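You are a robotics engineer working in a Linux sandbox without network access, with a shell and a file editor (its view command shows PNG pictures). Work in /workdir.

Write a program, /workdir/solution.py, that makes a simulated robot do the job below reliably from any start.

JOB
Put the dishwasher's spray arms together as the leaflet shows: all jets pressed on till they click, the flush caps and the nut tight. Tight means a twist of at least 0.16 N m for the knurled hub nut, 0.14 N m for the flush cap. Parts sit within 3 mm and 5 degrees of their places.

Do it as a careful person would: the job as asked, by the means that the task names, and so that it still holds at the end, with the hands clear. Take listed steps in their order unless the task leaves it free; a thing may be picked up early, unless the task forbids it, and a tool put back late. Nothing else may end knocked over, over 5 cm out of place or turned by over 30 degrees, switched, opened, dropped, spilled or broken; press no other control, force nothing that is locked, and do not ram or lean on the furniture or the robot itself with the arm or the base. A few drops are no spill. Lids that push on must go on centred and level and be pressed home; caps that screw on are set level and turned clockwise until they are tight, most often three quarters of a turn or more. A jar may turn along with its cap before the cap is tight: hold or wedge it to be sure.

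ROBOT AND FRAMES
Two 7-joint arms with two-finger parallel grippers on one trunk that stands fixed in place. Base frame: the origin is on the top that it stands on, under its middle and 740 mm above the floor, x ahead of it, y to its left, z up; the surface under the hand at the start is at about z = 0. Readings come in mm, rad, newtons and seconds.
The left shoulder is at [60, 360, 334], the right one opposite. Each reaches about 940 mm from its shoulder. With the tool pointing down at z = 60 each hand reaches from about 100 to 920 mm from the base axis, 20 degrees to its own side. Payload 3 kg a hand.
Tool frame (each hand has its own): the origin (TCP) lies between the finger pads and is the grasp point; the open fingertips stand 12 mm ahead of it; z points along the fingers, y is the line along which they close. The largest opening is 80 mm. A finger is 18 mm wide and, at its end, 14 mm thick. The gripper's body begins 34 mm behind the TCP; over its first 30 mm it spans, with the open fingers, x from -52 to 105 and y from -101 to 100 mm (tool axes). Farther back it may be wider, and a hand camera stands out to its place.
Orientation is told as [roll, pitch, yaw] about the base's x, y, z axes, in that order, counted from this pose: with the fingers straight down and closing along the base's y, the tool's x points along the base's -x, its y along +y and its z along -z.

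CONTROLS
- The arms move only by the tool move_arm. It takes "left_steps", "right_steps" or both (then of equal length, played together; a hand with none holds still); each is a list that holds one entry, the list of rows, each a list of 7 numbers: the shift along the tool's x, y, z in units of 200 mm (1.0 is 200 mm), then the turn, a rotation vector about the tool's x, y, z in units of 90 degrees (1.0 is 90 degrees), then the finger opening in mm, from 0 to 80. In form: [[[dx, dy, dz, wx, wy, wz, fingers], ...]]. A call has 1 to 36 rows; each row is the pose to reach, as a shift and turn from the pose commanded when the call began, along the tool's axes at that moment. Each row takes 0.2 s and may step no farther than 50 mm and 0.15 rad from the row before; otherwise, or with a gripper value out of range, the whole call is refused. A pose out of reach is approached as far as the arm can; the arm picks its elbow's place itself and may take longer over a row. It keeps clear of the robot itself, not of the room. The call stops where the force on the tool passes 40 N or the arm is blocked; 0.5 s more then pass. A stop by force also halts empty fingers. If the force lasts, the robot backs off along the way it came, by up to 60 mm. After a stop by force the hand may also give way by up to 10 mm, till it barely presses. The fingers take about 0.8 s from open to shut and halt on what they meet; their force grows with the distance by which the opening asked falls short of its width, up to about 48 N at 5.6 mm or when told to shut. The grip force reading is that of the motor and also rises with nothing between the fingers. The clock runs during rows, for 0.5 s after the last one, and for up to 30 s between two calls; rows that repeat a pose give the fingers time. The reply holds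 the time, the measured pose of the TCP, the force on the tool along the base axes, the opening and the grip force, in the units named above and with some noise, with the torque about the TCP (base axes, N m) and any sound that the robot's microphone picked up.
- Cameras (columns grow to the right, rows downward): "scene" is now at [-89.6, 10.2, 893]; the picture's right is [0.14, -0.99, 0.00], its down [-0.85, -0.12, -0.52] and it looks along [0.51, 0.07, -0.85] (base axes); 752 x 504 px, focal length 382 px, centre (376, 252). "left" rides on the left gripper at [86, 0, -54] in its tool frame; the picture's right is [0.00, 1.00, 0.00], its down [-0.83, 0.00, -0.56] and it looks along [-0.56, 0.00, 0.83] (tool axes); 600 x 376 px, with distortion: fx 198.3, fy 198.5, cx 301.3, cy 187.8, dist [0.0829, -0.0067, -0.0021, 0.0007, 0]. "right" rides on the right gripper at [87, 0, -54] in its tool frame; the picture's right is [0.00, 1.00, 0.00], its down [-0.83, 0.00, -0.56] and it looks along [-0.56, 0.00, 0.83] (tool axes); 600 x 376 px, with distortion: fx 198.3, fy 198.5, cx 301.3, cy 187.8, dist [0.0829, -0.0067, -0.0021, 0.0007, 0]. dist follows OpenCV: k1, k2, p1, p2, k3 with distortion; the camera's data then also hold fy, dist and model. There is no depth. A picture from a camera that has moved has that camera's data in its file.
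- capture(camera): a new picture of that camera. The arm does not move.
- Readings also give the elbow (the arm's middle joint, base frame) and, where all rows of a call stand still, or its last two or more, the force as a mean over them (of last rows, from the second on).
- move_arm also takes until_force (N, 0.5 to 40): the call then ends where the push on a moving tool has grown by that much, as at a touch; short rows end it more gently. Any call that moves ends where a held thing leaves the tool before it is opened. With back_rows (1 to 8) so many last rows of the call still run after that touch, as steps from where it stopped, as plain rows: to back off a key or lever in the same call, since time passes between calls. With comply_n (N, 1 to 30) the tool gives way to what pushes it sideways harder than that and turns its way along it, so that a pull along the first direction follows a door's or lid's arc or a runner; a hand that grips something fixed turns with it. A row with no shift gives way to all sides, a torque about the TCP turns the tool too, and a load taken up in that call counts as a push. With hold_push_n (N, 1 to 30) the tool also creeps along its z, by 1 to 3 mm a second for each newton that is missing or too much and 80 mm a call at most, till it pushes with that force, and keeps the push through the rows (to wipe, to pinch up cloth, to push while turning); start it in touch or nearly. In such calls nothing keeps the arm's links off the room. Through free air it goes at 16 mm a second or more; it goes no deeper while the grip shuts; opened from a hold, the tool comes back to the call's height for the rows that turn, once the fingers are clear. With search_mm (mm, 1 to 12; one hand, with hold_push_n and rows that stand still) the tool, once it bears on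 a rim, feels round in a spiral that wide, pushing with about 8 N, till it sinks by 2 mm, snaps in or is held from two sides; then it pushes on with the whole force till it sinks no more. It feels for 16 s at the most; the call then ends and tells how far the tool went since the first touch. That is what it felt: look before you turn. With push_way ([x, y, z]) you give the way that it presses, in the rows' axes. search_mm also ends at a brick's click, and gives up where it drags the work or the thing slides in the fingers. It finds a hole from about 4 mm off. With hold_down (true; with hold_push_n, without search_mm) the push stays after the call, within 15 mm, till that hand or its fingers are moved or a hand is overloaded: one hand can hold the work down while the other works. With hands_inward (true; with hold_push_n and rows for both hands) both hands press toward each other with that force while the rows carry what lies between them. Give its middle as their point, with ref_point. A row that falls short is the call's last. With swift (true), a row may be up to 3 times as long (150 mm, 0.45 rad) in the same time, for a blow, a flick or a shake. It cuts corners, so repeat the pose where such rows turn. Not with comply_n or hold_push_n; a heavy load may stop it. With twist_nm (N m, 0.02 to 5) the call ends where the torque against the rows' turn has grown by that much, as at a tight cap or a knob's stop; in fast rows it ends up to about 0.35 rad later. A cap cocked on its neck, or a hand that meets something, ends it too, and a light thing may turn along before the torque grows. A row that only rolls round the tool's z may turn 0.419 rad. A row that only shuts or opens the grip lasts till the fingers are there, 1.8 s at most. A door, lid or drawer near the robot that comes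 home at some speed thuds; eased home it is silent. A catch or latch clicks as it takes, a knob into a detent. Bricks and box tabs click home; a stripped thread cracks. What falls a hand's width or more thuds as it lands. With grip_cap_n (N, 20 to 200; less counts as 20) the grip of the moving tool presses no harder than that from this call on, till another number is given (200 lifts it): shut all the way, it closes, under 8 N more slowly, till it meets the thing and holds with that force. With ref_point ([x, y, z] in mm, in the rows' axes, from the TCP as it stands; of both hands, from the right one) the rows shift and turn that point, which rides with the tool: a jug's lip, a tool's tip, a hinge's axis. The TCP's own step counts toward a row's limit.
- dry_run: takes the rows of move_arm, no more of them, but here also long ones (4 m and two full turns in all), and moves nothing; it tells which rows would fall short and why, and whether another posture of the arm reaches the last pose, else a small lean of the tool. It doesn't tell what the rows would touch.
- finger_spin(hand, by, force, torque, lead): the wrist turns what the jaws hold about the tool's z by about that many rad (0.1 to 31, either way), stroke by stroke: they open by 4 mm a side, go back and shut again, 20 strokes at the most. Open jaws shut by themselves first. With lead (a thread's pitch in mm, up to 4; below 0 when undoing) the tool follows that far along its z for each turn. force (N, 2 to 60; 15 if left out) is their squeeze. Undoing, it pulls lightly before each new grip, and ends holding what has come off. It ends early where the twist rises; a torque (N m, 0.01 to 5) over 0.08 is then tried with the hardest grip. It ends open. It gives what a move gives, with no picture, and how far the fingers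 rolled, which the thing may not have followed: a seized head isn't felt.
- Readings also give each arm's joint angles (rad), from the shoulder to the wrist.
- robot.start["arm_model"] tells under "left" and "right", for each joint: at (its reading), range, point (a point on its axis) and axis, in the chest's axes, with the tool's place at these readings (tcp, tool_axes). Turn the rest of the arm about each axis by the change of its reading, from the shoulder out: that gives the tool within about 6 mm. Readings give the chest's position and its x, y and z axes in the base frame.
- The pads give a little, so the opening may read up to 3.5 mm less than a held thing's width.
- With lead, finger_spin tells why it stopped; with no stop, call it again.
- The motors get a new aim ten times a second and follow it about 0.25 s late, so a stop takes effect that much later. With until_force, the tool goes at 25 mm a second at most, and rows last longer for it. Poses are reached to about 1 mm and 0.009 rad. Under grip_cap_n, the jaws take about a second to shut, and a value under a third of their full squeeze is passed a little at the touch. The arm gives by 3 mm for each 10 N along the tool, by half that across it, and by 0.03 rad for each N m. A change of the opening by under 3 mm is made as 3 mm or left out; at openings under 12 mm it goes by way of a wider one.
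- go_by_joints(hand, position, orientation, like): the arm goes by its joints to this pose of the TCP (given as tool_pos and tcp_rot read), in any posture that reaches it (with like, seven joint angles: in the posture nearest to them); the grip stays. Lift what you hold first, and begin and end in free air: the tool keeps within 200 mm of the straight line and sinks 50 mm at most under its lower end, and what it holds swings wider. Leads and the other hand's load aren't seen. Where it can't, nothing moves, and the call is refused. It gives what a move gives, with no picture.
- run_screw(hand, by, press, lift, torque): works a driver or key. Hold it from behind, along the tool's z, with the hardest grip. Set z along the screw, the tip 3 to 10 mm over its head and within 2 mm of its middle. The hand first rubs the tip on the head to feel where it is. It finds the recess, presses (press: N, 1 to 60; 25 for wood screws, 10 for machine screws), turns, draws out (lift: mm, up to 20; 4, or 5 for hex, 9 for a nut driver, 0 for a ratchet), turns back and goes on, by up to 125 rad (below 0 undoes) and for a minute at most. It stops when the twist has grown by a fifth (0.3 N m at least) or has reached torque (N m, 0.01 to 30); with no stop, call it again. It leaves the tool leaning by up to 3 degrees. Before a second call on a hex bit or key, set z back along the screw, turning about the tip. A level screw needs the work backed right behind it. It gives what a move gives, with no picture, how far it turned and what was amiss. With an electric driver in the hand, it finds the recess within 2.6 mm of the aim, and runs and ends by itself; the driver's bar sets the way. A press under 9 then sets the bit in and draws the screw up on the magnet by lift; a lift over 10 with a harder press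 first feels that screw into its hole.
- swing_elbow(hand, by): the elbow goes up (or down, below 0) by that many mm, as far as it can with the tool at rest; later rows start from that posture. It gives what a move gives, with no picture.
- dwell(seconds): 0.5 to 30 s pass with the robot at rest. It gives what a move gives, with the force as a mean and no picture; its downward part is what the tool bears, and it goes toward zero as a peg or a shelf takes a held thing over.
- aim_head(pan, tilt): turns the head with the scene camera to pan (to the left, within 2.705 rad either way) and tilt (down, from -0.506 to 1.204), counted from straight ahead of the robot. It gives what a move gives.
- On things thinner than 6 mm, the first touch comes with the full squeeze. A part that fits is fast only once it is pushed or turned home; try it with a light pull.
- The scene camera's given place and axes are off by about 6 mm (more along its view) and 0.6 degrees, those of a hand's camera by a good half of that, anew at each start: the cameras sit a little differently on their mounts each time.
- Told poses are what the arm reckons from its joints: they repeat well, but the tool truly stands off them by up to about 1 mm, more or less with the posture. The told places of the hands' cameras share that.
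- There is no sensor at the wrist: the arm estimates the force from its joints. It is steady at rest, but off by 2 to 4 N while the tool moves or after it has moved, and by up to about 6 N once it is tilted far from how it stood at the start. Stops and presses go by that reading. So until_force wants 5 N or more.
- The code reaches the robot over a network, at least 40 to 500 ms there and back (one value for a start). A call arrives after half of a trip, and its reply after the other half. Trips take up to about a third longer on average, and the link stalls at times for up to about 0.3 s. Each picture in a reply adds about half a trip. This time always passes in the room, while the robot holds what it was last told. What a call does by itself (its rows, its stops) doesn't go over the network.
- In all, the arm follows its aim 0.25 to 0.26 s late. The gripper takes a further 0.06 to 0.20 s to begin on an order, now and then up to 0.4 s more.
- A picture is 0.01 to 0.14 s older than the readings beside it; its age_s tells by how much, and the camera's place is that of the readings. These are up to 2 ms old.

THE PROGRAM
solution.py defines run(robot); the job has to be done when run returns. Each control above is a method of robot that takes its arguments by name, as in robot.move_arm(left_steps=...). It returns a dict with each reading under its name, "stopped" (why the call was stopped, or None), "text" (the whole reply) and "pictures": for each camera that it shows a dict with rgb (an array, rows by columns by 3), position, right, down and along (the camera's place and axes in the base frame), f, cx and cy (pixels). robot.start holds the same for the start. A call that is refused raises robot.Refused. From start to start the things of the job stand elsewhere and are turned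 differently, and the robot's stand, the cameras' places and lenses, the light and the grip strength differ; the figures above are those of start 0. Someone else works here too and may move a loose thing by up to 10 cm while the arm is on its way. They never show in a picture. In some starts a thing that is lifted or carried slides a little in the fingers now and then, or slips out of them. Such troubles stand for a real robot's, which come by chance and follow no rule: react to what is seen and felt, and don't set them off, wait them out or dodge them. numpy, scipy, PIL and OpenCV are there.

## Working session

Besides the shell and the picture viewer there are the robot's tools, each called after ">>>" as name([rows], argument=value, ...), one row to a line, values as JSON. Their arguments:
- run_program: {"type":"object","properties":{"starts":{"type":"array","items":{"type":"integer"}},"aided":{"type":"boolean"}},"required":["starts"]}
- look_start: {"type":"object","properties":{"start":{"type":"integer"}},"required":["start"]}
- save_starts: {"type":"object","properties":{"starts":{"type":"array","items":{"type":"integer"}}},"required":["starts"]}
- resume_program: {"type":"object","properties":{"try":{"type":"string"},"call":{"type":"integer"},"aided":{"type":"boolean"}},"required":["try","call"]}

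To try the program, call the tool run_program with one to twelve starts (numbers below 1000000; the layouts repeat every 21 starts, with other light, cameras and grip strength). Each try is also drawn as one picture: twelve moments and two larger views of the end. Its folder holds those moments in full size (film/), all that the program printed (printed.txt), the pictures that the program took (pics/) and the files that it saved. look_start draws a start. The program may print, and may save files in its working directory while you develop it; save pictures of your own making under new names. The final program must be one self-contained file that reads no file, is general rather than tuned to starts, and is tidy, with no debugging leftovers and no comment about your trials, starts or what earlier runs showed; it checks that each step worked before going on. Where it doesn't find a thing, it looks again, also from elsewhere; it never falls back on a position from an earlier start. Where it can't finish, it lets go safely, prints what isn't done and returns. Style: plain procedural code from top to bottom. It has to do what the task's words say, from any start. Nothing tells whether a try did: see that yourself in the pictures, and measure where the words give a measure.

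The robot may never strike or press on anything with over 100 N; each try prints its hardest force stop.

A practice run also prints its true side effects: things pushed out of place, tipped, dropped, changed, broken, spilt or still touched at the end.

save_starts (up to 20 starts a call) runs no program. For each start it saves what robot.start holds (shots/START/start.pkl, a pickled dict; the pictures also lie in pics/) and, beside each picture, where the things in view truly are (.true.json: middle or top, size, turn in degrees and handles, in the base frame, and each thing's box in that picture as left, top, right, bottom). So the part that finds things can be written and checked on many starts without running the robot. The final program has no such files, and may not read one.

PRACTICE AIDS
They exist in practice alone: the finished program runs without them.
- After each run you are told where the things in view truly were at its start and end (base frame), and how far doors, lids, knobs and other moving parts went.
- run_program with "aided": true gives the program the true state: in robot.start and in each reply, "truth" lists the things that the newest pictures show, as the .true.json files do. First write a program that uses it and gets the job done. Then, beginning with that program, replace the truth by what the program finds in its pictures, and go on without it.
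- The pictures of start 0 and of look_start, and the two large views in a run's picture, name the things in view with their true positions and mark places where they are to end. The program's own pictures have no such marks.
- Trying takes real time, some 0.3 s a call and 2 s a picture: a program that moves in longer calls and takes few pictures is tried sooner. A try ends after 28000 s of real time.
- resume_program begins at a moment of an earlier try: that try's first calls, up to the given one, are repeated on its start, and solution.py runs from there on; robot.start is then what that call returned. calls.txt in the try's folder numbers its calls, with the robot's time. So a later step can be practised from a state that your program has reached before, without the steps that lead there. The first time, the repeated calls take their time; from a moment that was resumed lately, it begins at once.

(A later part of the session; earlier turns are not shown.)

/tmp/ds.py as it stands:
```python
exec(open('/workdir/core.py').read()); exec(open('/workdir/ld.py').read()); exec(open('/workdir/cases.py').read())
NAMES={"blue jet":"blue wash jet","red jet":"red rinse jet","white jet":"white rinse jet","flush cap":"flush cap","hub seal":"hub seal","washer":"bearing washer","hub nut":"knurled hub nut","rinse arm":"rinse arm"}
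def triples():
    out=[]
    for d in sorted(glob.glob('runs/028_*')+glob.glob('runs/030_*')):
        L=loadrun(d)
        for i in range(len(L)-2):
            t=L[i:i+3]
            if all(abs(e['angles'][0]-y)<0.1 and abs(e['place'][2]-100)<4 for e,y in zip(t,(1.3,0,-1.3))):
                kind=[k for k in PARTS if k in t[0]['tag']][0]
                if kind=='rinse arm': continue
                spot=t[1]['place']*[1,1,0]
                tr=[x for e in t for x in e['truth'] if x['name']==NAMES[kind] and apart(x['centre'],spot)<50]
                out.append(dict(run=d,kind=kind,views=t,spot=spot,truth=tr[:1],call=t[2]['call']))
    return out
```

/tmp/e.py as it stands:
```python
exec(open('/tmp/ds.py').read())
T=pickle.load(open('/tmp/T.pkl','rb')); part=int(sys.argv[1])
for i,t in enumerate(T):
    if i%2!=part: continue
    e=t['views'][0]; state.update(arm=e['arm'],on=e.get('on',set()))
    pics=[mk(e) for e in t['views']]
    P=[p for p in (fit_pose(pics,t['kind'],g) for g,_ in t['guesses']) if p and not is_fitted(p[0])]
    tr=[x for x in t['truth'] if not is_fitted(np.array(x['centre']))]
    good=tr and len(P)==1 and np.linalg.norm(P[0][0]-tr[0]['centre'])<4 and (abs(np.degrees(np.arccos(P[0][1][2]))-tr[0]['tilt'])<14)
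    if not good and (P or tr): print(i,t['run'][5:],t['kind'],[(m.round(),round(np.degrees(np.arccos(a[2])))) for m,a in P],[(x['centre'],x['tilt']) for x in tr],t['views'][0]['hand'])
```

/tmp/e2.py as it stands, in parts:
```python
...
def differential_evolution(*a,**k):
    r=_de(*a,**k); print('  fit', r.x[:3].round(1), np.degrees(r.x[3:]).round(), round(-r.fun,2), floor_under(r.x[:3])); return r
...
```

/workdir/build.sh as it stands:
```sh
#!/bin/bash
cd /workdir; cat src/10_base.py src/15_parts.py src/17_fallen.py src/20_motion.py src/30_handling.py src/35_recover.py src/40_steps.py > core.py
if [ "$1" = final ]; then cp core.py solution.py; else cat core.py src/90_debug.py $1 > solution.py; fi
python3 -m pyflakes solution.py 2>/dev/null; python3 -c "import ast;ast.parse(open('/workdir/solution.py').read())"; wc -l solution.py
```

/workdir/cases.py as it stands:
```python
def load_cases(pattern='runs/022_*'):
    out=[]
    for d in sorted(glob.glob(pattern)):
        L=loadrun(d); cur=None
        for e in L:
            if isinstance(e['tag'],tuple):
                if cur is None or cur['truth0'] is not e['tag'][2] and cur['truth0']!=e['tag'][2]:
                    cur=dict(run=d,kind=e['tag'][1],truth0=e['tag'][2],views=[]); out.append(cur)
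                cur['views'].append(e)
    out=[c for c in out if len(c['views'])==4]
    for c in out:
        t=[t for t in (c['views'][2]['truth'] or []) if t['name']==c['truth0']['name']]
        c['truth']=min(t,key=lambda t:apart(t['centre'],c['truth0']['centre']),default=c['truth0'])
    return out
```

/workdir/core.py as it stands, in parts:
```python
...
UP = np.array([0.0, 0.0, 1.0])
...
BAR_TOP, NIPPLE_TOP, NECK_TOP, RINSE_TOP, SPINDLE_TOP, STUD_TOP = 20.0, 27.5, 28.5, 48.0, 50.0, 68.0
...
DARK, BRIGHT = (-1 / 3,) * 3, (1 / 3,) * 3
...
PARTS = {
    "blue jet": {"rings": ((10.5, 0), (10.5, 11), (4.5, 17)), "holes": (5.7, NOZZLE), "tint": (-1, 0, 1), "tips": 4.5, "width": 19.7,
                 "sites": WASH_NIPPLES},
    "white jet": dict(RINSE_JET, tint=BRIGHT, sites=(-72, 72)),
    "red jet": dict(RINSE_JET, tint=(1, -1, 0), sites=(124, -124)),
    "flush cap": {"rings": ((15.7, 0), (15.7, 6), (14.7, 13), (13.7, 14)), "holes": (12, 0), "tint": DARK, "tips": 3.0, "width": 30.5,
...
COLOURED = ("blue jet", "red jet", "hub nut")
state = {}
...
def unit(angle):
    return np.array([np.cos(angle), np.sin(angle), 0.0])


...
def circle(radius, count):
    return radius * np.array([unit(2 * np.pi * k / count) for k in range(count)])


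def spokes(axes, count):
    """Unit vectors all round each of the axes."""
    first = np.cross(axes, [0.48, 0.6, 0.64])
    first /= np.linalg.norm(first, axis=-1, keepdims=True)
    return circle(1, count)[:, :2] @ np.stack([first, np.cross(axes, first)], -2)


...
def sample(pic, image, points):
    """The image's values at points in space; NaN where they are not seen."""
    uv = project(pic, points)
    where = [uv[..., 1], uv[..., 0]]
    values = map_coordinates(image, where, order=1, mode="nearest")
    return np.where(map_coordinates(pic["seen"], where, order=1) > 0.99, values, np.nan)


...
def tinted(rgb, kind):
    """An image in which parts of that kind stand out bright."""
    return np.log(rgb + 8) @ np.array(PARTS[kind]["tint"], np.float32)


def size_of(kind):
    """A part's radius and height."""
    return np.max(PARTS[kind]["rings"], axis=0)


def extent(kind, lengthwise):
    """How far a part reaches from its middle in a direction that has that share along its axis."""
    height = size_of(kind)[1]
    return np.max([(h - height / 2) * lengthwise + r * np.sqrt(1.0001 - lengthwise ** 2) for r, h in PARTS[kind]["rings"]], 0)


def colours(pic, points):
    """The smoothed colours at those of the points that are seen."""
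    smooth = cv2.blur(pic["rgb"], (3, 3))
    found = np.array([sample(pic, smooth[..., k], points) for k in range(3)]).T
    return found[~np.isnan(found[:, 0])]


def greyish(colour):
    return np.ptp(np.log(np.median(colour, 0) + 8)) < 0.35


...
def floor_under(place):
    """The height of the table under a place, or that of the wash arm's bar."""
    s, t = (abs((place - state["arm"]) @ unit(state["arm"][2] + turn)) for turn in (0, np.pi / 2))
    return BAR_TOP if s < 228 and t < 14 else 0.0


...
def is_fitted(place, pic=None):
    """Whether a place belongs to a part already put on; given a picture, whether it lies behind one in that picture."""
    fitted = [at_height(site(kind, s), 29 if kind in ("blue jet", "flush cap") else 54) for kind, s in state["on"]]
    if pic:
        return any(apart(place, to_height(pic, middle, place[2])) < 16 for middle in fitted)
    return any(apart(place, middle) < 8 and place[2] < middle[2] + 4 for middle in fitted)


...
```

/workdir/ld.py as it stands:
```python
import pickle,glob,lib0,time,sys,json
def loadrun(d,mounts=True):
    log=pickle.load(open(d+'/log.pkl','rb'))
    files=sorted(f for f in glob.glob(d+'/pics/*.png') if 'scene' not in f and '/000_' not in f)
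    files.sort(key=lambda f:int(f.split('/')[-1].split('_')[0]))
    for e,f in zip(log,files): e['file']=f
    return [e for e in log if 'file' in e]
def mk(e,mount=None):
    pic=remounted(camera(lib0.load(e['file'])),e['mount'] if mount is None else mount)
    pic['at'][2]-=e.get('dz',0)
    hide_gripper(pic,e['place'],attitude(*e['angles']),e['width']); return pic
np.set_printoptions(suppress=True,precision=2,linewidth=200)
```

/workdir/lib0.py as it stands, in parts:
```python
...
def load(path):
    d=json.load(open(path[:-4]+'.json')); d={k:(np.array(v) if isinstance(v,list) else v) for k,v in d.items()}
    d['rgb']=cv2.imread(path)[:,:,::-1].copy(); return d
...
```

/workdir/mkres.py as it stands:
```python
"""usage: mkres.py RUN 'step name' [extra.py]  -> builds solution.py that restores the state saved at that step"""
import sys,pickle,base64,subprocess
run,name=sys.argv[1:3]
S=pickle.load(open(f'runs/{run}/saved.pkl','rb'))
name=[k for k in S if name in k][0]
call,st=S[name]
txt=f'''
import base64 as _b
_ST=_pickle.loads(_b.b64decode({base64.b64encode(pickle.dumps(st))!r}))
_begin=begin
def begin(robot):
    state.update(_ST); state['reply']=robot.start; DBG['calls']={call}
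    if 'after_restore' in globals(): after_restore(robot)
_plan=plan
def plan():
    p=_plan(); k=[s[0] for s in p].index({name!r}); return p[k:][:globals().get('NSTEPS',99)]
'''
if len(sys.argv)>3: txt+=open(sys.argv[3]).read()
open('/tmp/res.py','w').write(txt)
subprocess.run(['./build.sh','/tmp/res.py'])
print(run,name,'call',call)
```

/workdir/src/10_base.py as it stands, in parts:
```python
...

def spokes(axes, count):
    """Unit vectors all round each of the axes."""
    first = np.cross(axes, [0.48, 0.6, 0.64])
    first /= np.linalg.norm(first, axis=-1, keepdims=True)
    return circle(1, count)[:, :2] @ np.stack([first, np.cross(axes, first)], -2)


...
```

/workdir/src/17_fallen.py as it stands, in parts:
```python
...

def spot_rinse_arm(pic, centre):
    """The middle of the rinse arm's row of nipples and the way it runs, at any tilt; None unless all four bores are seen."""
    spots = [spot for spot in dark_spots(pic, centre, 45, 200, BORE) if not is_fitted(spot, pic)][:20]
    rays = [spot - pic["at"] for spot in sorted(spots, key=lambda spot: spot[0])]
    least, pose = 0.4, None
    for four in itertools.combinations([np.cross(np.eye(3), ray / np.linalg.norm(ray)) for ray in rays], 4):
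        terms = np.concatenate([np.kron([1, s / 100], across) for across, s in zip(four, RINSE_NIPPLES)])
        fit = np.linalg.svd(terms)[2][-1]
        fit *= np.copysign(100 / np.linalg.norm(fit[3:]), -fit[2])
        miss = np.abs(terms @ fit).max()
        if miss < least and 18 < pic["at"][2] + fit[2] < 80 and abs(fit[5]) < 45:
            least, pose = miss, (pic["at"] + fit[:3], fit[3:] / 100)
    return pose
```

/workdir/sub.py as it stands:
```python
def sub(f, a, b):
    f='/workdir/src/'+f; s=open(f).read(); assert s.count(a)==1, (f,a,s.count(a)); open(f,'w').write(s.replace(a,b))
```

View /workdir/v/edge.png

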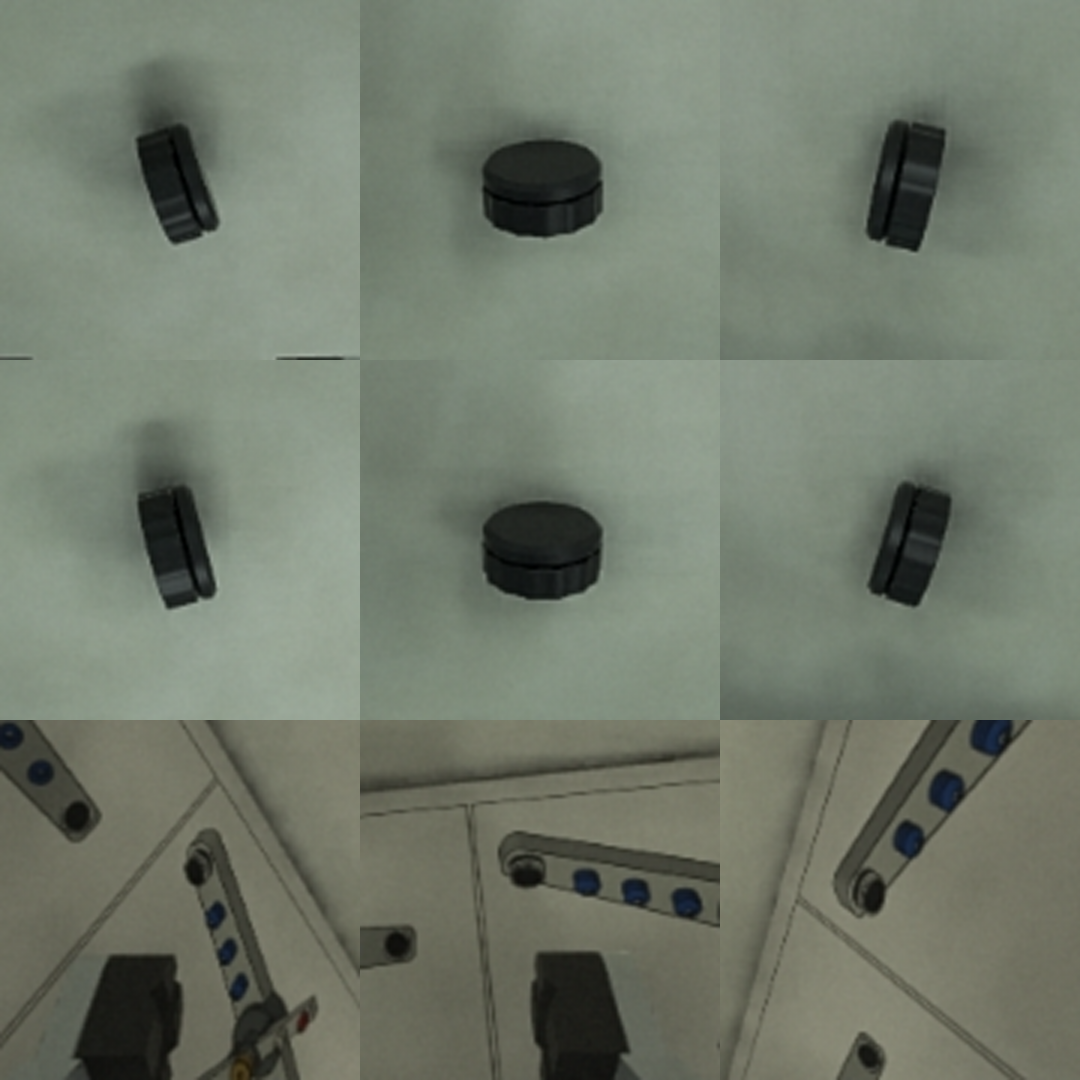

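```bash
cd /workdir; cat > /tmp/c.py <<'EOF'
exec(open('/tmp/ds.py').read())
T=pickle.load(open('/tmp/T.pkl','rb'))
part=int(sys.argv[1]); W=sys.argv[2]; O=dict(pl=0.15,pw=0.4,it=100,pop=40,up=10); O.update(eval(sys.argv[3]))
def likeness(pic, tint, light, kind, middles, axes, only=False):
    radius, height = size_of(kind)
    ahead = (middles - pic["at"]) / np.linalg.norm(middles - pic["at"], axis=1, keepdims=True)
    rays, flat = spokes(ahead, 32), circle(1, 32)
    reach = np.min(extent(kind, np.sum(rays * axes[:, None], -1))[:, None] / np.maximum(flat @ flat.T, 0.01), -1)
    profile = [sample(pic, tint, middles[:, None] + rays * (reach + beyond)[..., None]) for beyond in (-2.1, -0.7, 0.7, 2.1)]
    edges = np.tanh(np.abs(np.nan_to_num(np.diff(profile, axis=0))) / 0.15).mean(-1)
    score = edges[1] - 0.35 * (edges[0] + edges[2])
    if only: return score, edges[1]
    for end, hole in zip((-1, 1), PARTS[kind]["holes"]):
        radii = np.arange(abs(hole - 1.3), radius - 1 if end > 0 and "jet" not in kind else hole + 2, 2.6)
        profile = sample(pic, light, (middles + end * height / 2 * axes)[:, None] + radii[:, None, None, None] * spokes(axes, 12))
        steps = np.tanh(np.nan_to_num(np.diff(profile, axis=0)) / 0.3)
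        face = min(hole, 6) / 10 * (steps[0].mean(-1) - 0.4) + O['pw'] * np.sum(O['pl'] - np.abs(steps[1:]).mean(-1), 0)
        score += np.clip(-2 * end * np.sum(ahead * axes, 1), 0, 1) * face
    return score
def raw(pics,kind,guess):
    def axes(p):
        return np.stack([np.sin(p[4]) * np.cos(p[3]), np.sin(p[4]) * np.sin(p[3]), np.cos(p[4])], -1)
    views = [(pic, *(cv2.GaussianBlur(image, (0, 0), 0.7) for image in (tinted(pic["rgb"], kind), np.log(pic["rgb"].max(2) + 8)))) for pic in pics]
    bounds = [*zip(guess - [6, 6, 11], guess + [6,6,O['up']]), (-np.pi, np.pi), (0, np.pi)]
    def cost(p):
        return -np.mean([likeness(*view, kind, p[:3].T, axes(p)) for view in views], 0)
    fit = differential_evolution(cost, bounds, strategy="rand1bin", maxiter=O['it'], popsize=O['pop'], tol=0.003, mutation=(0.3, 0.8), recombination=0.9, seed=0, polish=False, updating="deferred", vectorized=True)
    middle, axis = fit.x[:3], axes(fit.x)
    ed=np.mean([likeness(*view, kind, middle[None], axis[None],True) for view in views], 0)[:,0]
    body = np.concatenate([colours(pic, middle + circle(0.6 * size_of(kind)[0], 12)) for pic in pics])
    ok=False
    if len(body)>=12:
        hue = max(COLOURED, key=lambda name: np.median(tinted(body, name)))
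        ok=(hue == kind and not greyish(body)) if kind in COLOURED else greyish(body)
    return -fit.fun,middle,axis,ok,ed
R={}
for i,t in enumerate(T):
    if i%2!=part: continue
    e=t['views'][0]; state.update(arm=e['arm'],on=e.get('on',set()))
    pics=[mk(e) for e in t['views']]
    R[i]=[raw(pics,t['kind'],g) for g,_ in t['guesses']]
pickle.dump(R,open(f'/tmp/R{part}_{W}.pkl','wb'))
EOF
cat > /tmp/d.py <<'EOF'
exec(open('/tmp/ds.py').read())
T=pickle.load(open('/tmp/T.pkl','rb')); W=sys.argv[1]
R={**pickle.load(open(f'/tmp/R0_{W}.pkl','rb')),**pickle.load(open(f'/tmp/R1_{W}.pkl','rb'))}
import collections
TR=collections.defaultdict(list); FA=collections.defaultdict(list); MISS=[]
for i,t in enumerate(T):
    e=t['views'][0]; state.update(arm=e['arm'],on=e.get('on',set()))
    hit=False
    allt=[x for e in t['views'] for x in (e['truth'] or []) if x['name']==NAMES[t['kind']]]+t['truth']
    for (s,m,a,ok,ed),(g,gs) in zip(R[i],t['guesses']):
        near=[x for x in allt if np.linalg.norm(np.array(x['centre'])-m)<8]
        aa=a if abs(a[2])<0.9 else np.sign(a[2])*UP
        under=m[2]-extent(t['kind'],-aa[2])<floor_under(m)-3.5
        txt=f"{s:.2f}/e{ed[0]:.2f}/{ed[1]:.2f}/g{gs:.2f}{'' if ok else '!'}{'U' if under else ''}"
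        if near:
            hit=True; TR[t['kind']].append((ed[1],txt+f"({near[0]['tilt']}/{round(np.degrees(np.arccos(a[2])))},{m[2]-near[0]['centre'][2]:.1f})#{i}"))
        elif ok and not under and not is_fitted(m): FA[t['kind']].append((ed[1],txt+f" {m.round()} #{i}"))
for k in TR:
    print('==',k); print(' true ',' '.join(x for _,x in sorted(TR[k])[:12]))
    print(' false',' '.join(x for _,x in sorted(FA[k])[::-1][:12]))
EOF
python3 /tmp/c.py 0 a '{}' & python3 /tmp/c.py 1 a '{}'; wait; python3 /tmp/d.py a
```

```text
== flush cap
 true  0.32/e0.31/0.77/g0.57U(95/84,-3.8)#16 0.74/e0.46/0.90/g0.83(180/179,-0.3)#121 0.48/e0.48/0.92/g0.56(0/14,-0.1)#139 0.46/e0.45/0.92/g0.67(0/10,-1.2)#51 0.49/e0.51/0.94/g0.53(0/9,-1.0)#111 0.49/e0.48/0.94/g0.66(0/16,-0.7)#89 0.47/e0.46/0.94/g0.58(95/102,1.4)#19 0.37/e0.45/0.94/g0.58(95/83,1.2)#8 0.47/e0.45/0.94/g0.58(95/97,1.1)#3 0.48/e0.47/0.95/g0.57(95/101,1.2)#15 0.49/e0.48/0.95/g0.66(0/14,-0.9)#61 0.43/e0.43/0.95/g0.59(95/102,-0.8)#7
 false 0.77/e0.50/0.99/g0.92 [302. -95.   6.] #47 0.75/e0.49/0.99/g0.87 [ 465. -200.    7.] #0 0.76/e0.48/0.98/g0.87 [ 466. -199.    6.] #46 0.29/e0.29/0.66/g0.41 [ 415. -369.   16.] #80 0.28/e0.27/0.65/g0.41 [ 417. -369.   15.] #57 0.28/e0.27/0.65/g0.40 [ 416. -369.   15.] #65 0.24/e0.25/0.61/g0.51 [ 351. -368.   16.] #52 0.32/e0.27/0.61/g0.44 [299. -92.  17.] #9 0.23/e0.23/0.58/g0.51 [ 353. -369.   16.] #78 0.22/e0.21/0.57/g0.51 [ 351. -369.   17.] #91 0.32/e0.31/0.57/g0.28 [417. 112.  35.] #82 0.26/e0.22/0.55/g0.52 [ 353. -372.   17.] #64
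== blue jet
 true  0.51/e0.38/0.87/g0.75(138/138,0.2)#105 0.48/e0.40/0.93/g0.90(90/78,-0.3)#34 0.53/e0.41/0.93/g0.73(0/6,1.7)#135 0.46/e0.40/0.94/g0.87(90/89,0.4)#131 0.57/e0.43/0.95/g0.87(0/5,0.4)#40 0.46/e0.44/0.95/g0.87(90/93,-0.0)#103 0.56/e0.43/0.95/g0.92(0/1,0.7)#133 0.57/e0.44/0.95/g0.90(0/3,1.1)#41 0.72/e0.42/0.95/g0.71(138/133,0.6)#31 0.49/e0.44/0.96/g0.85(90/86,0.9)#135 0.55/e0.43/0.96/g0.92(0/0,2.0)#132 0.47/e0.41/0.96/g0.96(90/89,1.7)#145
 false 0.73/e0.42/0.98/g0.99 [340. -25.   7.] #33 0.24/e0.27/0.54/g0.34 [388. -33.  26.] #143 0.26/e0.20/0.46/g0.41 [445.  23.  47.] #24 0.20/e0.21/0.44/g0.29 [428. 366.  30.] #42 0.22/e0.21/0.44/g0.40 [437.  43.  52.] #24 0.22/e0.19/0.44/g0.29 [460.  35.  52.] #105 0.17/e0.20/0.43/g0.28 [389.  94.  26.] #132 0.26/e0.18/0.42/g0.42 [469. 214.  50.] #20 0.22/e0.19/0.42/g0.24 [449.  63.  47.] #30 0.17/e0.17/0.41/g0.28 [395.  54.  27.] #134 0.18/e0.17/0.40/g0.22 [567. 298.  33.] #103 0.24/e0.16/0.39/g0.42 [443. -10.  50.] #24
== hub seal
 true  0.38/e0.47/0.89/g0.54(0/173,0.9)#39
 false 0.25/e0.23/0.52/g0.31 [440. -57.  47.] #38 0.57/e0.24/0.48/g0.27 [ 483. -280.   17.] #114 0.23/e0.23/0.45/g0.29 [445. -51.  38.] #38 0.19/e0.19/0.45/g0.31 [ 313. -263.   62.] #39 0.16/e0.15/0.37/g0.18 [ 446. -121.   53.] #38 0.13/e0.16/0.33/g0.28 [ 376. -293.   54.] #39 0.16/e0.13/0.26/g0.28 [ 508. -327.   55.] #114
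== white jet
 true  0.57/e0.30/0.51/g0.23(130/127,0.6)#147 0.40/e0.29/0.52/g0.30(130/137,0.8)#127 0.67/e0.35/0.55/g0.26(130/131,-0.4)#146 0.56/e0.36/0.56/g0.26(130/129,0.7)#118 0.31/e0.25/0.57/g0.34(90/49,2.6)#128 0.72/e0.40/0.60/g0.34(180/178,0.2)#108 0.41/e0.33/0.64/g0.37(90/91,0.1)#119 0.50/e0.36/0.66/g0.41(0/2,0.8)#137 0.62/e0.51/0.87/g0.57(90/95,1.5)#107 0.55/e0.52/0.91/g0.48(90/93,0.7)#136
 false 0.21/e0.16/0.40/g0.20 [433. 242.  54.] #137 0.17/e0.16/0.35/g0.12 [569.  84.  69.] #147 0.16/e0.19/0.35/g0.16 [396. 344.  34.] #136 0.14/e0.17/0.34/g0.20 [341. 313.  47.] #107 0.14/e0.14/0.33/g0.17 [395. 302.  62.] #136 0.18/e0.16/0.32/g0.15 [327. 571.  66.] #119 0.16/e0.17/0.30/g0.21 [477. 304.  52.] #118 0.11/e0.14/0.29/g0.11 [252. 139.  32.] #108 0.15/e0.16/0.28/g0.18 [376.  78.  69.] #146 0.11/e0.12/0.26/g0.19 [482. 253.  46.] #137 0.11/e0.11/0.25/g0.19 [347. 595.  48.] #119 0.12/e0.12/0.24/g0.13 [568.  12.  62.] #147
== red jet
 true  0.49/e0.42/0.94/g0.94(90/95,0.6)#148 0.53/e0.42/0.96/g0.92(130/121,0.6)#129 0.47/e0.42/0.96/g0.98(90/85,-0.1)#120 0.49/e0.44/0.97/g0.93(90/91,1.5)#109 0.52/e0.41/0.97/g0.94(130/132,1.7)#138
 false 
== hub nut
 true  0.65/e0.40/0.88/g0.86(180/169,2.1)#122 0.68/e0.44/0.91/g0.86(180/175,-2.1)#150 0.64/e0.40/0.92/g0.66(31/33,0.4)#112 0.73/e0.41/0.96/g0.80(0/3,0.4)#141
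 false 
== washer
 true  0.59/e0.44/0.72/g0.47(0/172,-0.8)#151 0.56/e0.43/0.72/g0.43(0/171,0.1)#113 0.59/e0.41/0.74/g0.46(0/171,-0.5)#142 0.48/e0.41/0.74/g0.44(0/174,-0.7)#123
 false 0.18/e0.22/0.48/g0.24 [ 388. -101.   14.] #151 0.18/e0.21/0.45/g0.22 [ 410. -241.   56.] #113 0.22/e0.19/0.43/g0.26 [ 420. -166.   56.] #142 0.53/e0.18/0.43/g0.23 [ 447. -174.   27.] #113 0.13/e0.20/0.34/g0.20 [ 434. -119.   48.] #142
```

```bash
cd /workdir; python3 - <<'EOF'
from sub import sub
src=open('src/17_fallen.py').read()
a=src.index('def likeness'); b=src.index('def spot_rinse_arm')
new='''def edges_along(pic, tint, kind, middles, axes):
    """For each pose, how much of its outline has an edge just inside it, right on it, and just outside it."""
    rays, flat = spokes(middles - pic["at"], 32), circle(1, 32)
    reach = np.min(extent(kind, np.sum(rays * axes[:, None], -1))[:, None] / np.maximum(flat @ flat.T, 0.01), -1)
    profile = [sample(pic, tint, middles[:, None] + rays * (reach + beyond)[..., None]) for beyond in (-2.1, -0.7, 0.7, 2.1)]
    return np.tanh(np.abs(np.nan_to_num(np.diff(profile, axis=0))) / 0.15).mean(-1)


def likeness(pic, tint, light, kind, middles, axes):
    """How well each pose explains a picture: by sharp edges along the outline, and a dark hole in a plain face at the near end."""
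    radius, height = size_of(kind)
    ahead = (middles - pic["at"]) / np.linalg.norm(middles - pic["at"], axis=1, keepdims=True)
    score = [-0.35, 1, -0.35] @ edges_along(pic, tint, kind, middles, axes)
    for end, hole in zip((-1, 1), PARTS[kind]["holes"]):
        radii = np.arange(abs(hole - 1.3), radius - 2.5 if end > 0 and "jet" not in kind else hole + 2, 2.6)
        profile = sample(pic, light, (middles + end * height / 2 * axes)[:, None] + radii[:, None, None, None] * spokes(axes, 12))
        steps = np.tanh(np.nan_to_num(np.diff(profile, axis=0)) / 0.3)
        face = min(hole, 6) / 10 * (steps[0].mean(-1) - 0.4) + 0.4 * np.sum(0.15 - np.abs(steps[1:]).mean(-1), 0)
        score += np.clip(-2 * end * np.sum(ahead * axes, 1), 0, 1) * face
    return score


def floor_under(places):
    """The height of the table under each place, or that of the wash arm's bar."""
    s, t = (abs((places - state["arm"]) @ unit(state["arm"][2] + turn)) for turn in (0, np.pi / 2))
    return BAR_TOP * ((s < 228) & (t < 14))


def fit_pose(pics, kind, guess):
    """The middle of a part near the guess and its axis from foot to top, or None if the pictures show no such part."""
    def poses(p):
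        return p[:3].T, np.stack([np.sin(p[4]) * np.cos(p[3]), np.sin(p[4]) * np.sin(p[3]), np.cos(p[4])], -1)

    def cost(p):
        middles, axes = poses(p)
        sunk = floor_under(middles) - (middles[:, 2] - extent(kind, -axes[:, 2]))
        return 0.1 * np.maximum(sunk - 1.5, 0) - np.mean([likeness(*view, kind, middles, axes) for view in views], 0)

    views = [(pic, *(cv2.GaussianBlur(image, (0, 0), 0.7) for image in (tinted(pic["rgb"], kind), np.log(pic["rgb"].max(2) + 8))))
             for pic in pics]
    bounds = [*zip(guess - [6, 6, 11], guess + [6, 6, 10]), (-np.pi, np.pi), (0, np.pi)]
    fit = differential_evolution(cost, bounds, strategy="rand1bin", maxiter=100, popsize=40, tol=0.003, mutation=(0.3, 0.8),
                                 recombination=0.9, seed=0, polish=False, updating="deferred", vectorized=True)
    middle, axis = poses(fit.x)
    outlined = np.mean([edges_along(pic, tint, kind, middle[None], axis[None])[1] for pic, tint, _ in views])
    body = np.concatenate([colours(pic, middle + circle(0.6 * size_of(kind)[0], 12)) for pic in pics])
    if outlined < (0.49 if PARTS[kind]["tint"] == BRIGHT else 0.7) or fit.fun > -0.3 or len(body) < 12:
        return None
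    if abs(axis[2]) > 0.9:
        axis = np.sign(axis[2]) * UP
    hue = max(COLOURED, key=lambda name: np.median(tinted(body, name)))
    if (hue == kind and not greyish(body)) if kind in COLOURED else greyish(body):
        return middle, axis * (np.sign(axis[2]) if size_of(kind)[1] < 6 else 1)
    return None


'''
open('src/17_fallen.py','w').write(src[:a]+new+src[b:])
EOF
./build.sh; python3 /tmp/e.py 0 > /tmp/e0 & python3 /tmp/e.py 1 > /tmp/e1; wait; cat /tmp/e0 /tmp/e1 | sort -n
```

```text
1396 solution.py
1 028_start47 flush cap [] [([302.0, -95.0, 7.0], 180)] left
2 028_start47 flush cap [] [([304.0, -95.0, 16.0], 95)] left
3 028_start47 flush cap [] [([304.0, -95.0, 16.0], 95)] right
4 028_start47 flush cap [] [([299.0, -104.0, 16.0], 95)] left
5 028_start47 flush cap [] [([299.0, -104.0, 16.0], 95)] right
6 028_start47 flush cap [] [([300.0, -95.0, 16.0], 95)] left
7 028_start47 flush cap [] [([300.0, -95.0, 16.0], 95)] right
8 028_start47 flush cap [] [([299.0, -85.0, 16.0], 95)] left
9 028_start47 flush cap [] [([299.0, -85.0, 7.0], 180)] left
10 028_start47 flush cap [] [([302.0, -84.0, 16.0], 95)] left
11 028_start47 flush cap [] [([302.0, -84.0, 16.0], 95)] right
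12 028_start47 flush cap [] [([301.0, -96.0, 16.0], 95)] left
13 028_start47 flush cap [] [([301.0, -96.0, 16.0], 95)] right
14 028_start47 flush cap [] [([300.0, -96.0, 16.0], 95)] left
15 028_start47 flush cap [] [([300.0, -96.0, 16.0], 95)] right
16 028_start47 flush cap [] [([299.0, -96.0, 16.0], 95)] left
17 028_start47 flush cap [] [([299.0, -96.0, 16.0], 95)] right
18 028_start47 flush cap [] [([297.0, -126.0, 16.0], 95)] left
19 028_start47 flush cap [] [([299.0, -93.0, 16.0], 95)] left
32 028_start60 blue jet [] [([319.0, -18.0, 10.0], 137)] left
34 028_start60 blue jet [] [([346.0, -29.0, 10.0], 90)] left
35 028_start60 blue jet [] [([319.0, -19.0, 11.0], 90)] left
36 028_start60 blue jet [] [([320.0, -19.0, 9.0], 0)] left
37 028_start60 blue jet [] [([318.0, -64.0, 9.0], 0)] left
39 028_start60 hub seal [] [([341.0, -267.0, 14.0], 0)] right
40 028_start61 blue jet [] [([475.0, -18.0, 9.0], 0)] left
41 028_start61 blue jet [] [([536.0, 123.0, 9.0], 0)] left
42 028_start61 blue jet [] [([434.0, 354.0, 13.0], 0)] left
43 028_start61 blue jet [] [([319.0, 360.0, 13.0], 0)] left
44 028_start61 blue jet [] [([376.0, 357.0, 13.0], 0)] left
45 028_start61 flush cap [] [([527.0, -458.0, 11.0], 180)] right
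48 030_start47 flush cap [] [([303.0, -95.0, 16.0], 95)] left
49 030_start47 flush cap [] [([301.0, -97.0, 7.0], 0)] left
50 030_start47 flush cap [] [([301.0, -97.0, 7.0], 0)] right
51 030_start47 flush cap [] [([586.0, -355.0, 11.0], 0)] right
60 030_start47 flush cap [] [([301.0, -97.0, 7.0], 0)] right
61 030_start47 flush cap [] [([586.0, -355.0, 11.0], 0)] right
71 030_start47 flush cap [] [([301.0, -97.0, 7.0], 0)] right
72 030_start47 flush cap [] [([586.0, -355.0, 11.0], 0)] right
74 030_start47 flush cap [] [([301.0, -97.0, 7.0], 0)] right
75 030_start47 flush cap [] [([586.0, -355.0, 11.0], 0)] right
85 030_start47 flush cap [] [([301.0, -97.0, 7.0], 0)] right
86 030_start47 flush cap [] [([586.0, -355.0, 11.0], 0)] right
88 030_start47 flush cap [] [([301.0, -97.0, 7.0], 0)] right
89 030_start47 flush cap [] [([586.0, -355.0, 11.0], 0)] right
98 030_start47 flush cap [] [([301.0, -97.0, 7.0], 0)] right
99 030_start47 flush cap [] [([586.0, -355.0, 11.0], 0)] right
101 030_start47 flush cap [] [([301.0, -97.0, 7.0], 0)] right
103 022_start1 blue jet [] [([570.0, 308.0, 15.0], 90)] left
104 022_start1 blue jet [] [([401.0, -17.0, 11.0], 90)] left
105 022_start1 blue jet [] [([471.0, 35.0, 38.0], 138)] left
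106 022_start1 blue jet [] [([468.0, 95.0, 29.0], 0)] left
107 022_start1 white jet [] [([365.0, 314.0, 13.0], 90)] left
108 022_start1 white jet [] [([254.0, 150.0, 9.0], 180)] left
109 022_start1 red jet [] [([577.0, 434.0, 13.0], 90)] left
110 022_start1 flush cap [] [([397.0, -37.0, 16.0], 131)] right
111 022_start1 flush cap [] [([389.0, -280.0, 27.0], 0)] right
112 022_start1 hub nut [] [([458.0, -17.0, 31.0], 31)] right
113 022_start1 washer [] [([421.0, -209.0, 2.0], 0)] right
114 022_start1 hub seal [] [([518.0, -313.0, 6.0], 0)] right
115 022_start12 blue jet [] [([300.0, 310.0, 11.0], 83)] left
116 022_start12 blue jet [] [([138.0, 21.0, 11.0], 90)] left
117 022_start12 blue jet [] [([328.0, 345.0, 9.0], 0)] left
118 022_start12 white jet [] [([430.0, 292.0, 9.0], 130)] left
119 022_start12 white jet [] [([354.0, 571.0, 9.0], 90)] left
120 022_start12 red jet [] [([301.0, 236.0, 9.0], 90)] left
121 022_start12 flush cap [] [([417.0, -120.0, 7.0], 180)] right
122 022_start12 hub nut [] [([374.0, -212.0, 11.0], 180)] right
123 022_start12 washer [] [([487.0, -123.0, 2.0], 0)] right
124 022_start16 blue jet [] [([413.0, 137.0, 10.0], 138)] left
125 022_start16 blue jet [] [([398.0, 142.0, 10.0], 138)] left
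126 022_start16 blue jet [] [([356.0, 174.0, 11.0], 90)] left
127 022_start16 white jet [] [([520.0, 134.0, 9.0], 130)] left
128 022_start16 white jet [] [([490.0, 137.0, 9.0], 90)] left
129 022_start16 red jet [] [([431.0, 250.0, 9.0], 130)] left
130 022_start16 flush cap [] [([510.0, -119.0, 7.0], 180)] right
131 022_start19 blue jet [] [([288.0, 374.0, 15.0], 90)] left
132 022_start2 blue jet [] [([391.0, 84.0, 9.0], 0)] left
133 022_start2 blue jet [] [([386.0, 250.0, 9.0], 0)] left
134 022_start2 blue jet [] [([399.0, 64.0, 9.0], 0)] left
135 022_start2 blue jet [] [([373.0, 70.0, 11.0], 90)] left
136 022_start2 white jet [] [([400.0, 330.0, 13.0], 90)] left
137 022_start2 white jet [] [([446.0, 270.0, 9.0], 0)] left
138 022_start2 red jet [] [([329.0, 110.0, 9.0], 130)] left
139 022_start2 flush cap [] [([450.0, -290.0, 27.0], 0)] right
140 022_start2 flush cap [] [([361.0, -123.0, 7.0], 180)] right
141 022_start2 hub nut [] [([508.0, -356.0, 11.0], 0)] right
142 022_start2 washer [] [([394.0, -146.0, 2.0], 0)] right
143 022_start8 blue jet [] [([389.0, -22.0, 10.0], 138)] left
144 022_start8 blue jet [] [([484.0, 76.0, 11.0], 85)] left
145 022_start8 blue jet [] [([501.0, 258.0, 11.0], 90)] left
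146 022_start8 white jet [] [([340.0, 71.0, 9.0], 130)] left
147 022_start8 white jet [] [([573.0, 47.0, 9.0], 130)] left
148 022_start8 red jet [] [([216.0, 150.0, 9.0], 90)] left
149 022_start8 flush cap [] [([534.0, -159.0, 7.0], 180)] right
150 022_start8 hub nut [] [([496.0, -143.0, 7.0], 180)] right
151 022_start8 washer [] [([388.0, -106.0, 2.0], 0)] right<string>:329: RuntimeWarning: invalid value encountered in sqrt
<string>:329: RuntimeWarning: invalid value encountered in sqrt
```

```bash
cd /workdir; python3 - <<'EOF'
from sub import sub
sub('10_base.py','''def spokes(axes, count):
    """Unit vectors all round each of the axes."""
    first = np.cross(axes, [0.48, 0.6, 0.64])
    first /= np.linalg.norm(first, axis=-1, keepdims=True)
    return circle(1, count)[:, :2] @ np.stack([first, np.cross(axes, first)], -2)''',
'''def normalised(vectors):
    return vectors / np.linalg.norm(vectors, axis=-1, keepdims=True)


def spokes(axes, count):
    """Unit vectors all round each of the axes."""
    first = np.cross(axes, [0.48, 0.6, 0.64])
    return circle(1, count)[:, :2] @ normalised(np.stack([first, np.cross(axes, first)], -2))''')
sub('17_fallen.py','''    ahead = (middles - pic["at"]) / np.linalg.norm(middles - pic["at"], axis=1, keepdims=True)
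''','''    ahead = normalised(middles - pic["at"])
''')
sub('17_fallen.py','''np.cross(np.eye(3), ray / np.linalg.norm(ray))''','''np.cross(np.eye(3), normalised(ray))''')
EOF
./build.sh; python3 /tmp/e.py 0 > /tmp/e0 & python3 /tmp/e.py 1 > /tmp/e1; wait; cat /tmp/e0 /tmp/e1 | sort -n
```

```text
1399 solution.py
0 028_start47 flush cap [(array([ 465., -200.,    7.]), 180)] [] right
31 028_start60 blue jet [(array([561., 134.,  11.]), 134)] [] left
33 028_start60 blue jet [(array([340., -25.,   7.]), 180)] [] left
46 030_start47 flush cap [(array([ 465., -199.,    6.]), 180)] [] right
47 030_start47 flush cap [(array([302., -95.,   6.]), 180)] [] left
112 022_start1 hub nut [(array([458., -17.,  31.]), 180)] [([458.0, -17.0, 31.0], 31)] right
114 022_start1 hub seal [] [([518.0, -313.0, 6.0], 0)] right
117 022_start12 blue jet [(array([327., 346.,  10.]), 0), (array([298., 310.,  12.]), 87)] [([328.0, 345.0, 9.0], 0)] left
125 022_start16 blue jet [(array([400., 142.,   9.]), 133), (array([371., 134.,   9.]), 0)] [([398.0, 142.0, 10.0], 138)] left
126 022_start16 blue jet [(array([357., 175.,  12.]), 92), (array([370., 134.,  11.]), 0)] [([356.0, 174.0, 11.0], 90)] left
128 022_start16 white jet [(array([487., 137.,  11.]), 47)] [([490.0, 137.0, 9.0], 90)] left
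131 022_start19 blue jet [(array([286., 376.,  15.]), 89), (array([317., 359.,  14.]), 0)] [([288.0, 374.0, 15.0], 90)] left
135 022_start2 blue jet [(array([373.,  70.,  12.]), 86), (array([398.,  65.,  11.]), 0)] [([373.0, 70.0, 11.0], 90)] left
145 022_start8 blue jet [(array([503., 258.,  13.]), 89), (array([541., 227.,  11.]), 0)] [([501.0, 258.0, 11.0], 90)] left
```

```bash
cd /workdir; cat > /tmp/x.py <<'EOF'
NSTEPS=2
def after_restore(robot):
    state["astray"].add("flush cap"); state["last seen"]["flush cap"] = np.array([430.,-164,110]); DBG['calls']=268
    state['right']['width']=40
EOF
python3 mkres.py 028_start47 "put on the right flush cap" /tmp/x.py
```

```text
1413 solution.py
028_start47 put on the right flush cap call 244
```

>>> resume_program(try="028_start47", call=268, aided=true)

```text
start 47: the program ran to its end; ended at 913 s after 355 calls; force stops 0; side effects: none; picture: runs/031_start47/film.png
truly, at the start (base frame, mm): wash arm middle [436.0, 43.0, 34.0], turned -91.0 degrees; hub seal middle [356.0, -371.0, 14.0], turned -86.0 degrees; rinse arm middle [463.0, -286.0, 15.0], turned -86.0 degrees; bearing washer middle [410.0, -367.0, 14.0], turned -86.0 degrees; knurled hub nut middle [468.0, -363.0, 11.0], turned -86.0 degrees; blue wash jet middle [328.0, 416.0, 13.0], turned -90.0 degrees; blue wash jet middle [326.0, 333.0, 13.0], turned 78.0 degrees; blue wash jet middle [385.0, 416.0, 13.0], turned -90.0 degrees; blue wash jet middle [422.0, 350.0, 13.0], turned -66.0 degrees; blue wash jet middle [443.0, 417.0, 13.0], turned -90.0 degrees; blue wash jet middle [550.0, 202.0, 9.0], turned 48.0 degrees; flush cap middle [528.0, -359.0, 11.0], turned -86.0 degrees; flush cap middle [586.0, -355.0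, 11.0], turned -86.0 degrees; red rinse jet middle [500.0, 417.0, 13.0], turned -90.0 degrees; white rinse jet middle [566.0, 325.0, 13.0], turned -30.0 degrees; white rinse jet middle [558.0, 417.0, 13.0], turned -90.0 degrees
truly, at the end (base frame, mm): wash arm middle [432.0, 42.0, 34.0], turned -92.0 degrees; hub seal middle [356.0, -371.0, 14.0], turned -86.0 degrees; rinse arm middle [463.0, -286.0, 15.0], turned -86.0 degrees; bearing washer middle [410.0, -367.0, 14.0], turned -86.0 degrees; knurled hub nut middle [468.0, -363.0, 11.0], turned -86.0 degrees; blue wash jet middle [428.0, -70.0, 29.0], turned -90.0 degrees; blue wash jet middle [429.0, -28.0, 29.0], turned 77.0 degrees; blue wash jet middle [426.0, -112.0, 29.0], turned -90.0 degrees; blue wash jet middle [435.0, 112.0, 29.0], turned -67.0 degrees; blue wash jet middle [437.0, 154.0, 29.0], turned -90.0 degrees; blue wash jet middle [438.0, 196.0, 29.0], turned 48.0 degrees; flush cap middle [424.0, -166.0, 27.0], turned 96.0 degrees; flush cap middle [586.0, -355.0, 11.0], turned -86.0 degrees; red rinse jet middle [500.0, 417.0, 13.0], turned -90.0 degrees; white rinse jet middle [566.0, 325.0, 13.0], turned -30.0 degrees; white rinse jet middle [558.0, 417.0, 13.0], turned -90.0 degrees
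.2 #567] fingers  left 0 -> None p=[439.6 250.6  15.3] F=[-0.9, -0.7, 0.9] Tz=-0.04 w=38.4 gf=40.9
[  831.5 #570] locate_arm  right -208 -> ({..},{-154: '[ 430.46 -112.03   37.  ]', -112: '[431.74 -69.76  37.  ]', -70: '[432.98 -27.38  37.  ]'}) arm=[435.1  42.2] 88.3
[  836.0 #571] lower  right [ 428.86 -165.68   38.4 ] [0. 0. 0.] -> -0.10 p=[ 429.5 -166.4   38.3] F=[-0.6, -0.1, 2.0] Tz=0.09 w=41.5 gf=0.1
[  844.0 #578] fingers  right 0 -> None p=[ 428.9 -166.    38.7] F=[0.6, 1.0, 1.2] Tz=0.03 w=30.2 gf=41.1
[  847.7 #580] fingers  right 41.50 -> None p=[ 428.8 -165.4   37.4] F=[-0.4, 0.9, 1.1] Tz=0.0 w=41.3 gf=0.1
[  854.9 #586] fingers  right 0 -> None p=[ 428.4 -165.9   38.3] F=[0.9, 2.3, 3.1] Tz=0.13 w=30.7 gf=40.9
[  858.5 #588] fingers  right 41.50 -> None p=[ 429.1 -165.8   37. ] F=[-0.7, 0.7, 1.1] Tz=0.09 w=41.5 gf=0.1
[  863.7 #591] fingers  right 0 -> None p=[ 428.7 -166.    38.8] F=[-0.8, -1.1, 1.6] Tz=0.19 w=30.2 gf=41.6
[  867.4 #593] fingers  right 41.50 -> None p=[ 429.1 -165.7   37.5] F=[0.7, 0.5, 1.3] Tz=-0.08 w=41.3 gf=0.0
[  871.9 #596] fingers  right 0 -> None p=[ 429.  -165.5   38.2] F=[-0.2, -0.5, 0.8] Tz=0.07 w=30.5 gf=40.8
[  874.2 #597] EVENT {'stopped': 'stopped in row 8 (right hand): the torque grew by the amount asked; the commanded pose is now the measured one'} [428.2, -164.7, 37.2] [1.4, 1.4, 2.8] 30.7
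[  875.3 #598] fingers  right 41.50 -> None p=[ 428.1 -164.7   37.2] F=[1.4, 1.1, 2.3] Tz=0.11 w=41.5 gf=0.0
[  882.9 #604] fingers  right 0 -> None p=[ 428.3 -166.4   38.4] F=[1.3, 0.8, 0.8] Tz=0.19 w=30.7 gf=40.9
[  890.1 #612] twist_tight  right 0.15 -> True p=[ 427.9 -167.9   38.3] F=[-1.1, -5.5, 0.8] Tz=0.73 w=30.0 gf=38.9
[  891.2 #613] fingers  right 41.50 -> None p=[ 428.1 -166.1   38.7] F=[0.6, 0.8, 1.7] Tz=0.05 w=41.0 gf=0.0
[  896.9 #616] fingers  left 46.40 -> None p=[440.2 250.1  14.8] F=[0.7, 1.2, -1.8] Tz=-0.02 w=46.3 gf=0.2
[  903.5 #618] lower  right [ 428.86 -165.68   52.4 ] [0. 0. 0.] -> -0.40 p=[ 428.4 -165.7   52. ] F=[0.1, 0.1, 1.8] Tz=0.07 w=22.1 gf=0.1
[  905.7 #619] lower  right [ 428.86 -165.68   42.4 ] [0. 0. 0.] -> 4.00 p=[ 428.5 -165.6   46.4] F=[-0.1, 0.9, 2.0] Tz=-0.1 w=22.1 gf=0.1
[  905.7 #619] feel_top  right [ 428.86 -165.68   34.  ] 22 -> 0.00 p=[ 428.5 -165.6   46.4] F=[-0.1, 0.9, 2.0] Tz=-0.1 w=22.1 gf=0.1
[  910.5 #622] SWING right [-0.457, 0.14, 0.888, 2.669, -0.283, 0.396, 0.691] -> [-0.457, 0.14, 0.888, 2.669, -0.283, 0.396, 0.691] [428.9, -165.7, 109.9]
The spray arms are assembled.
```

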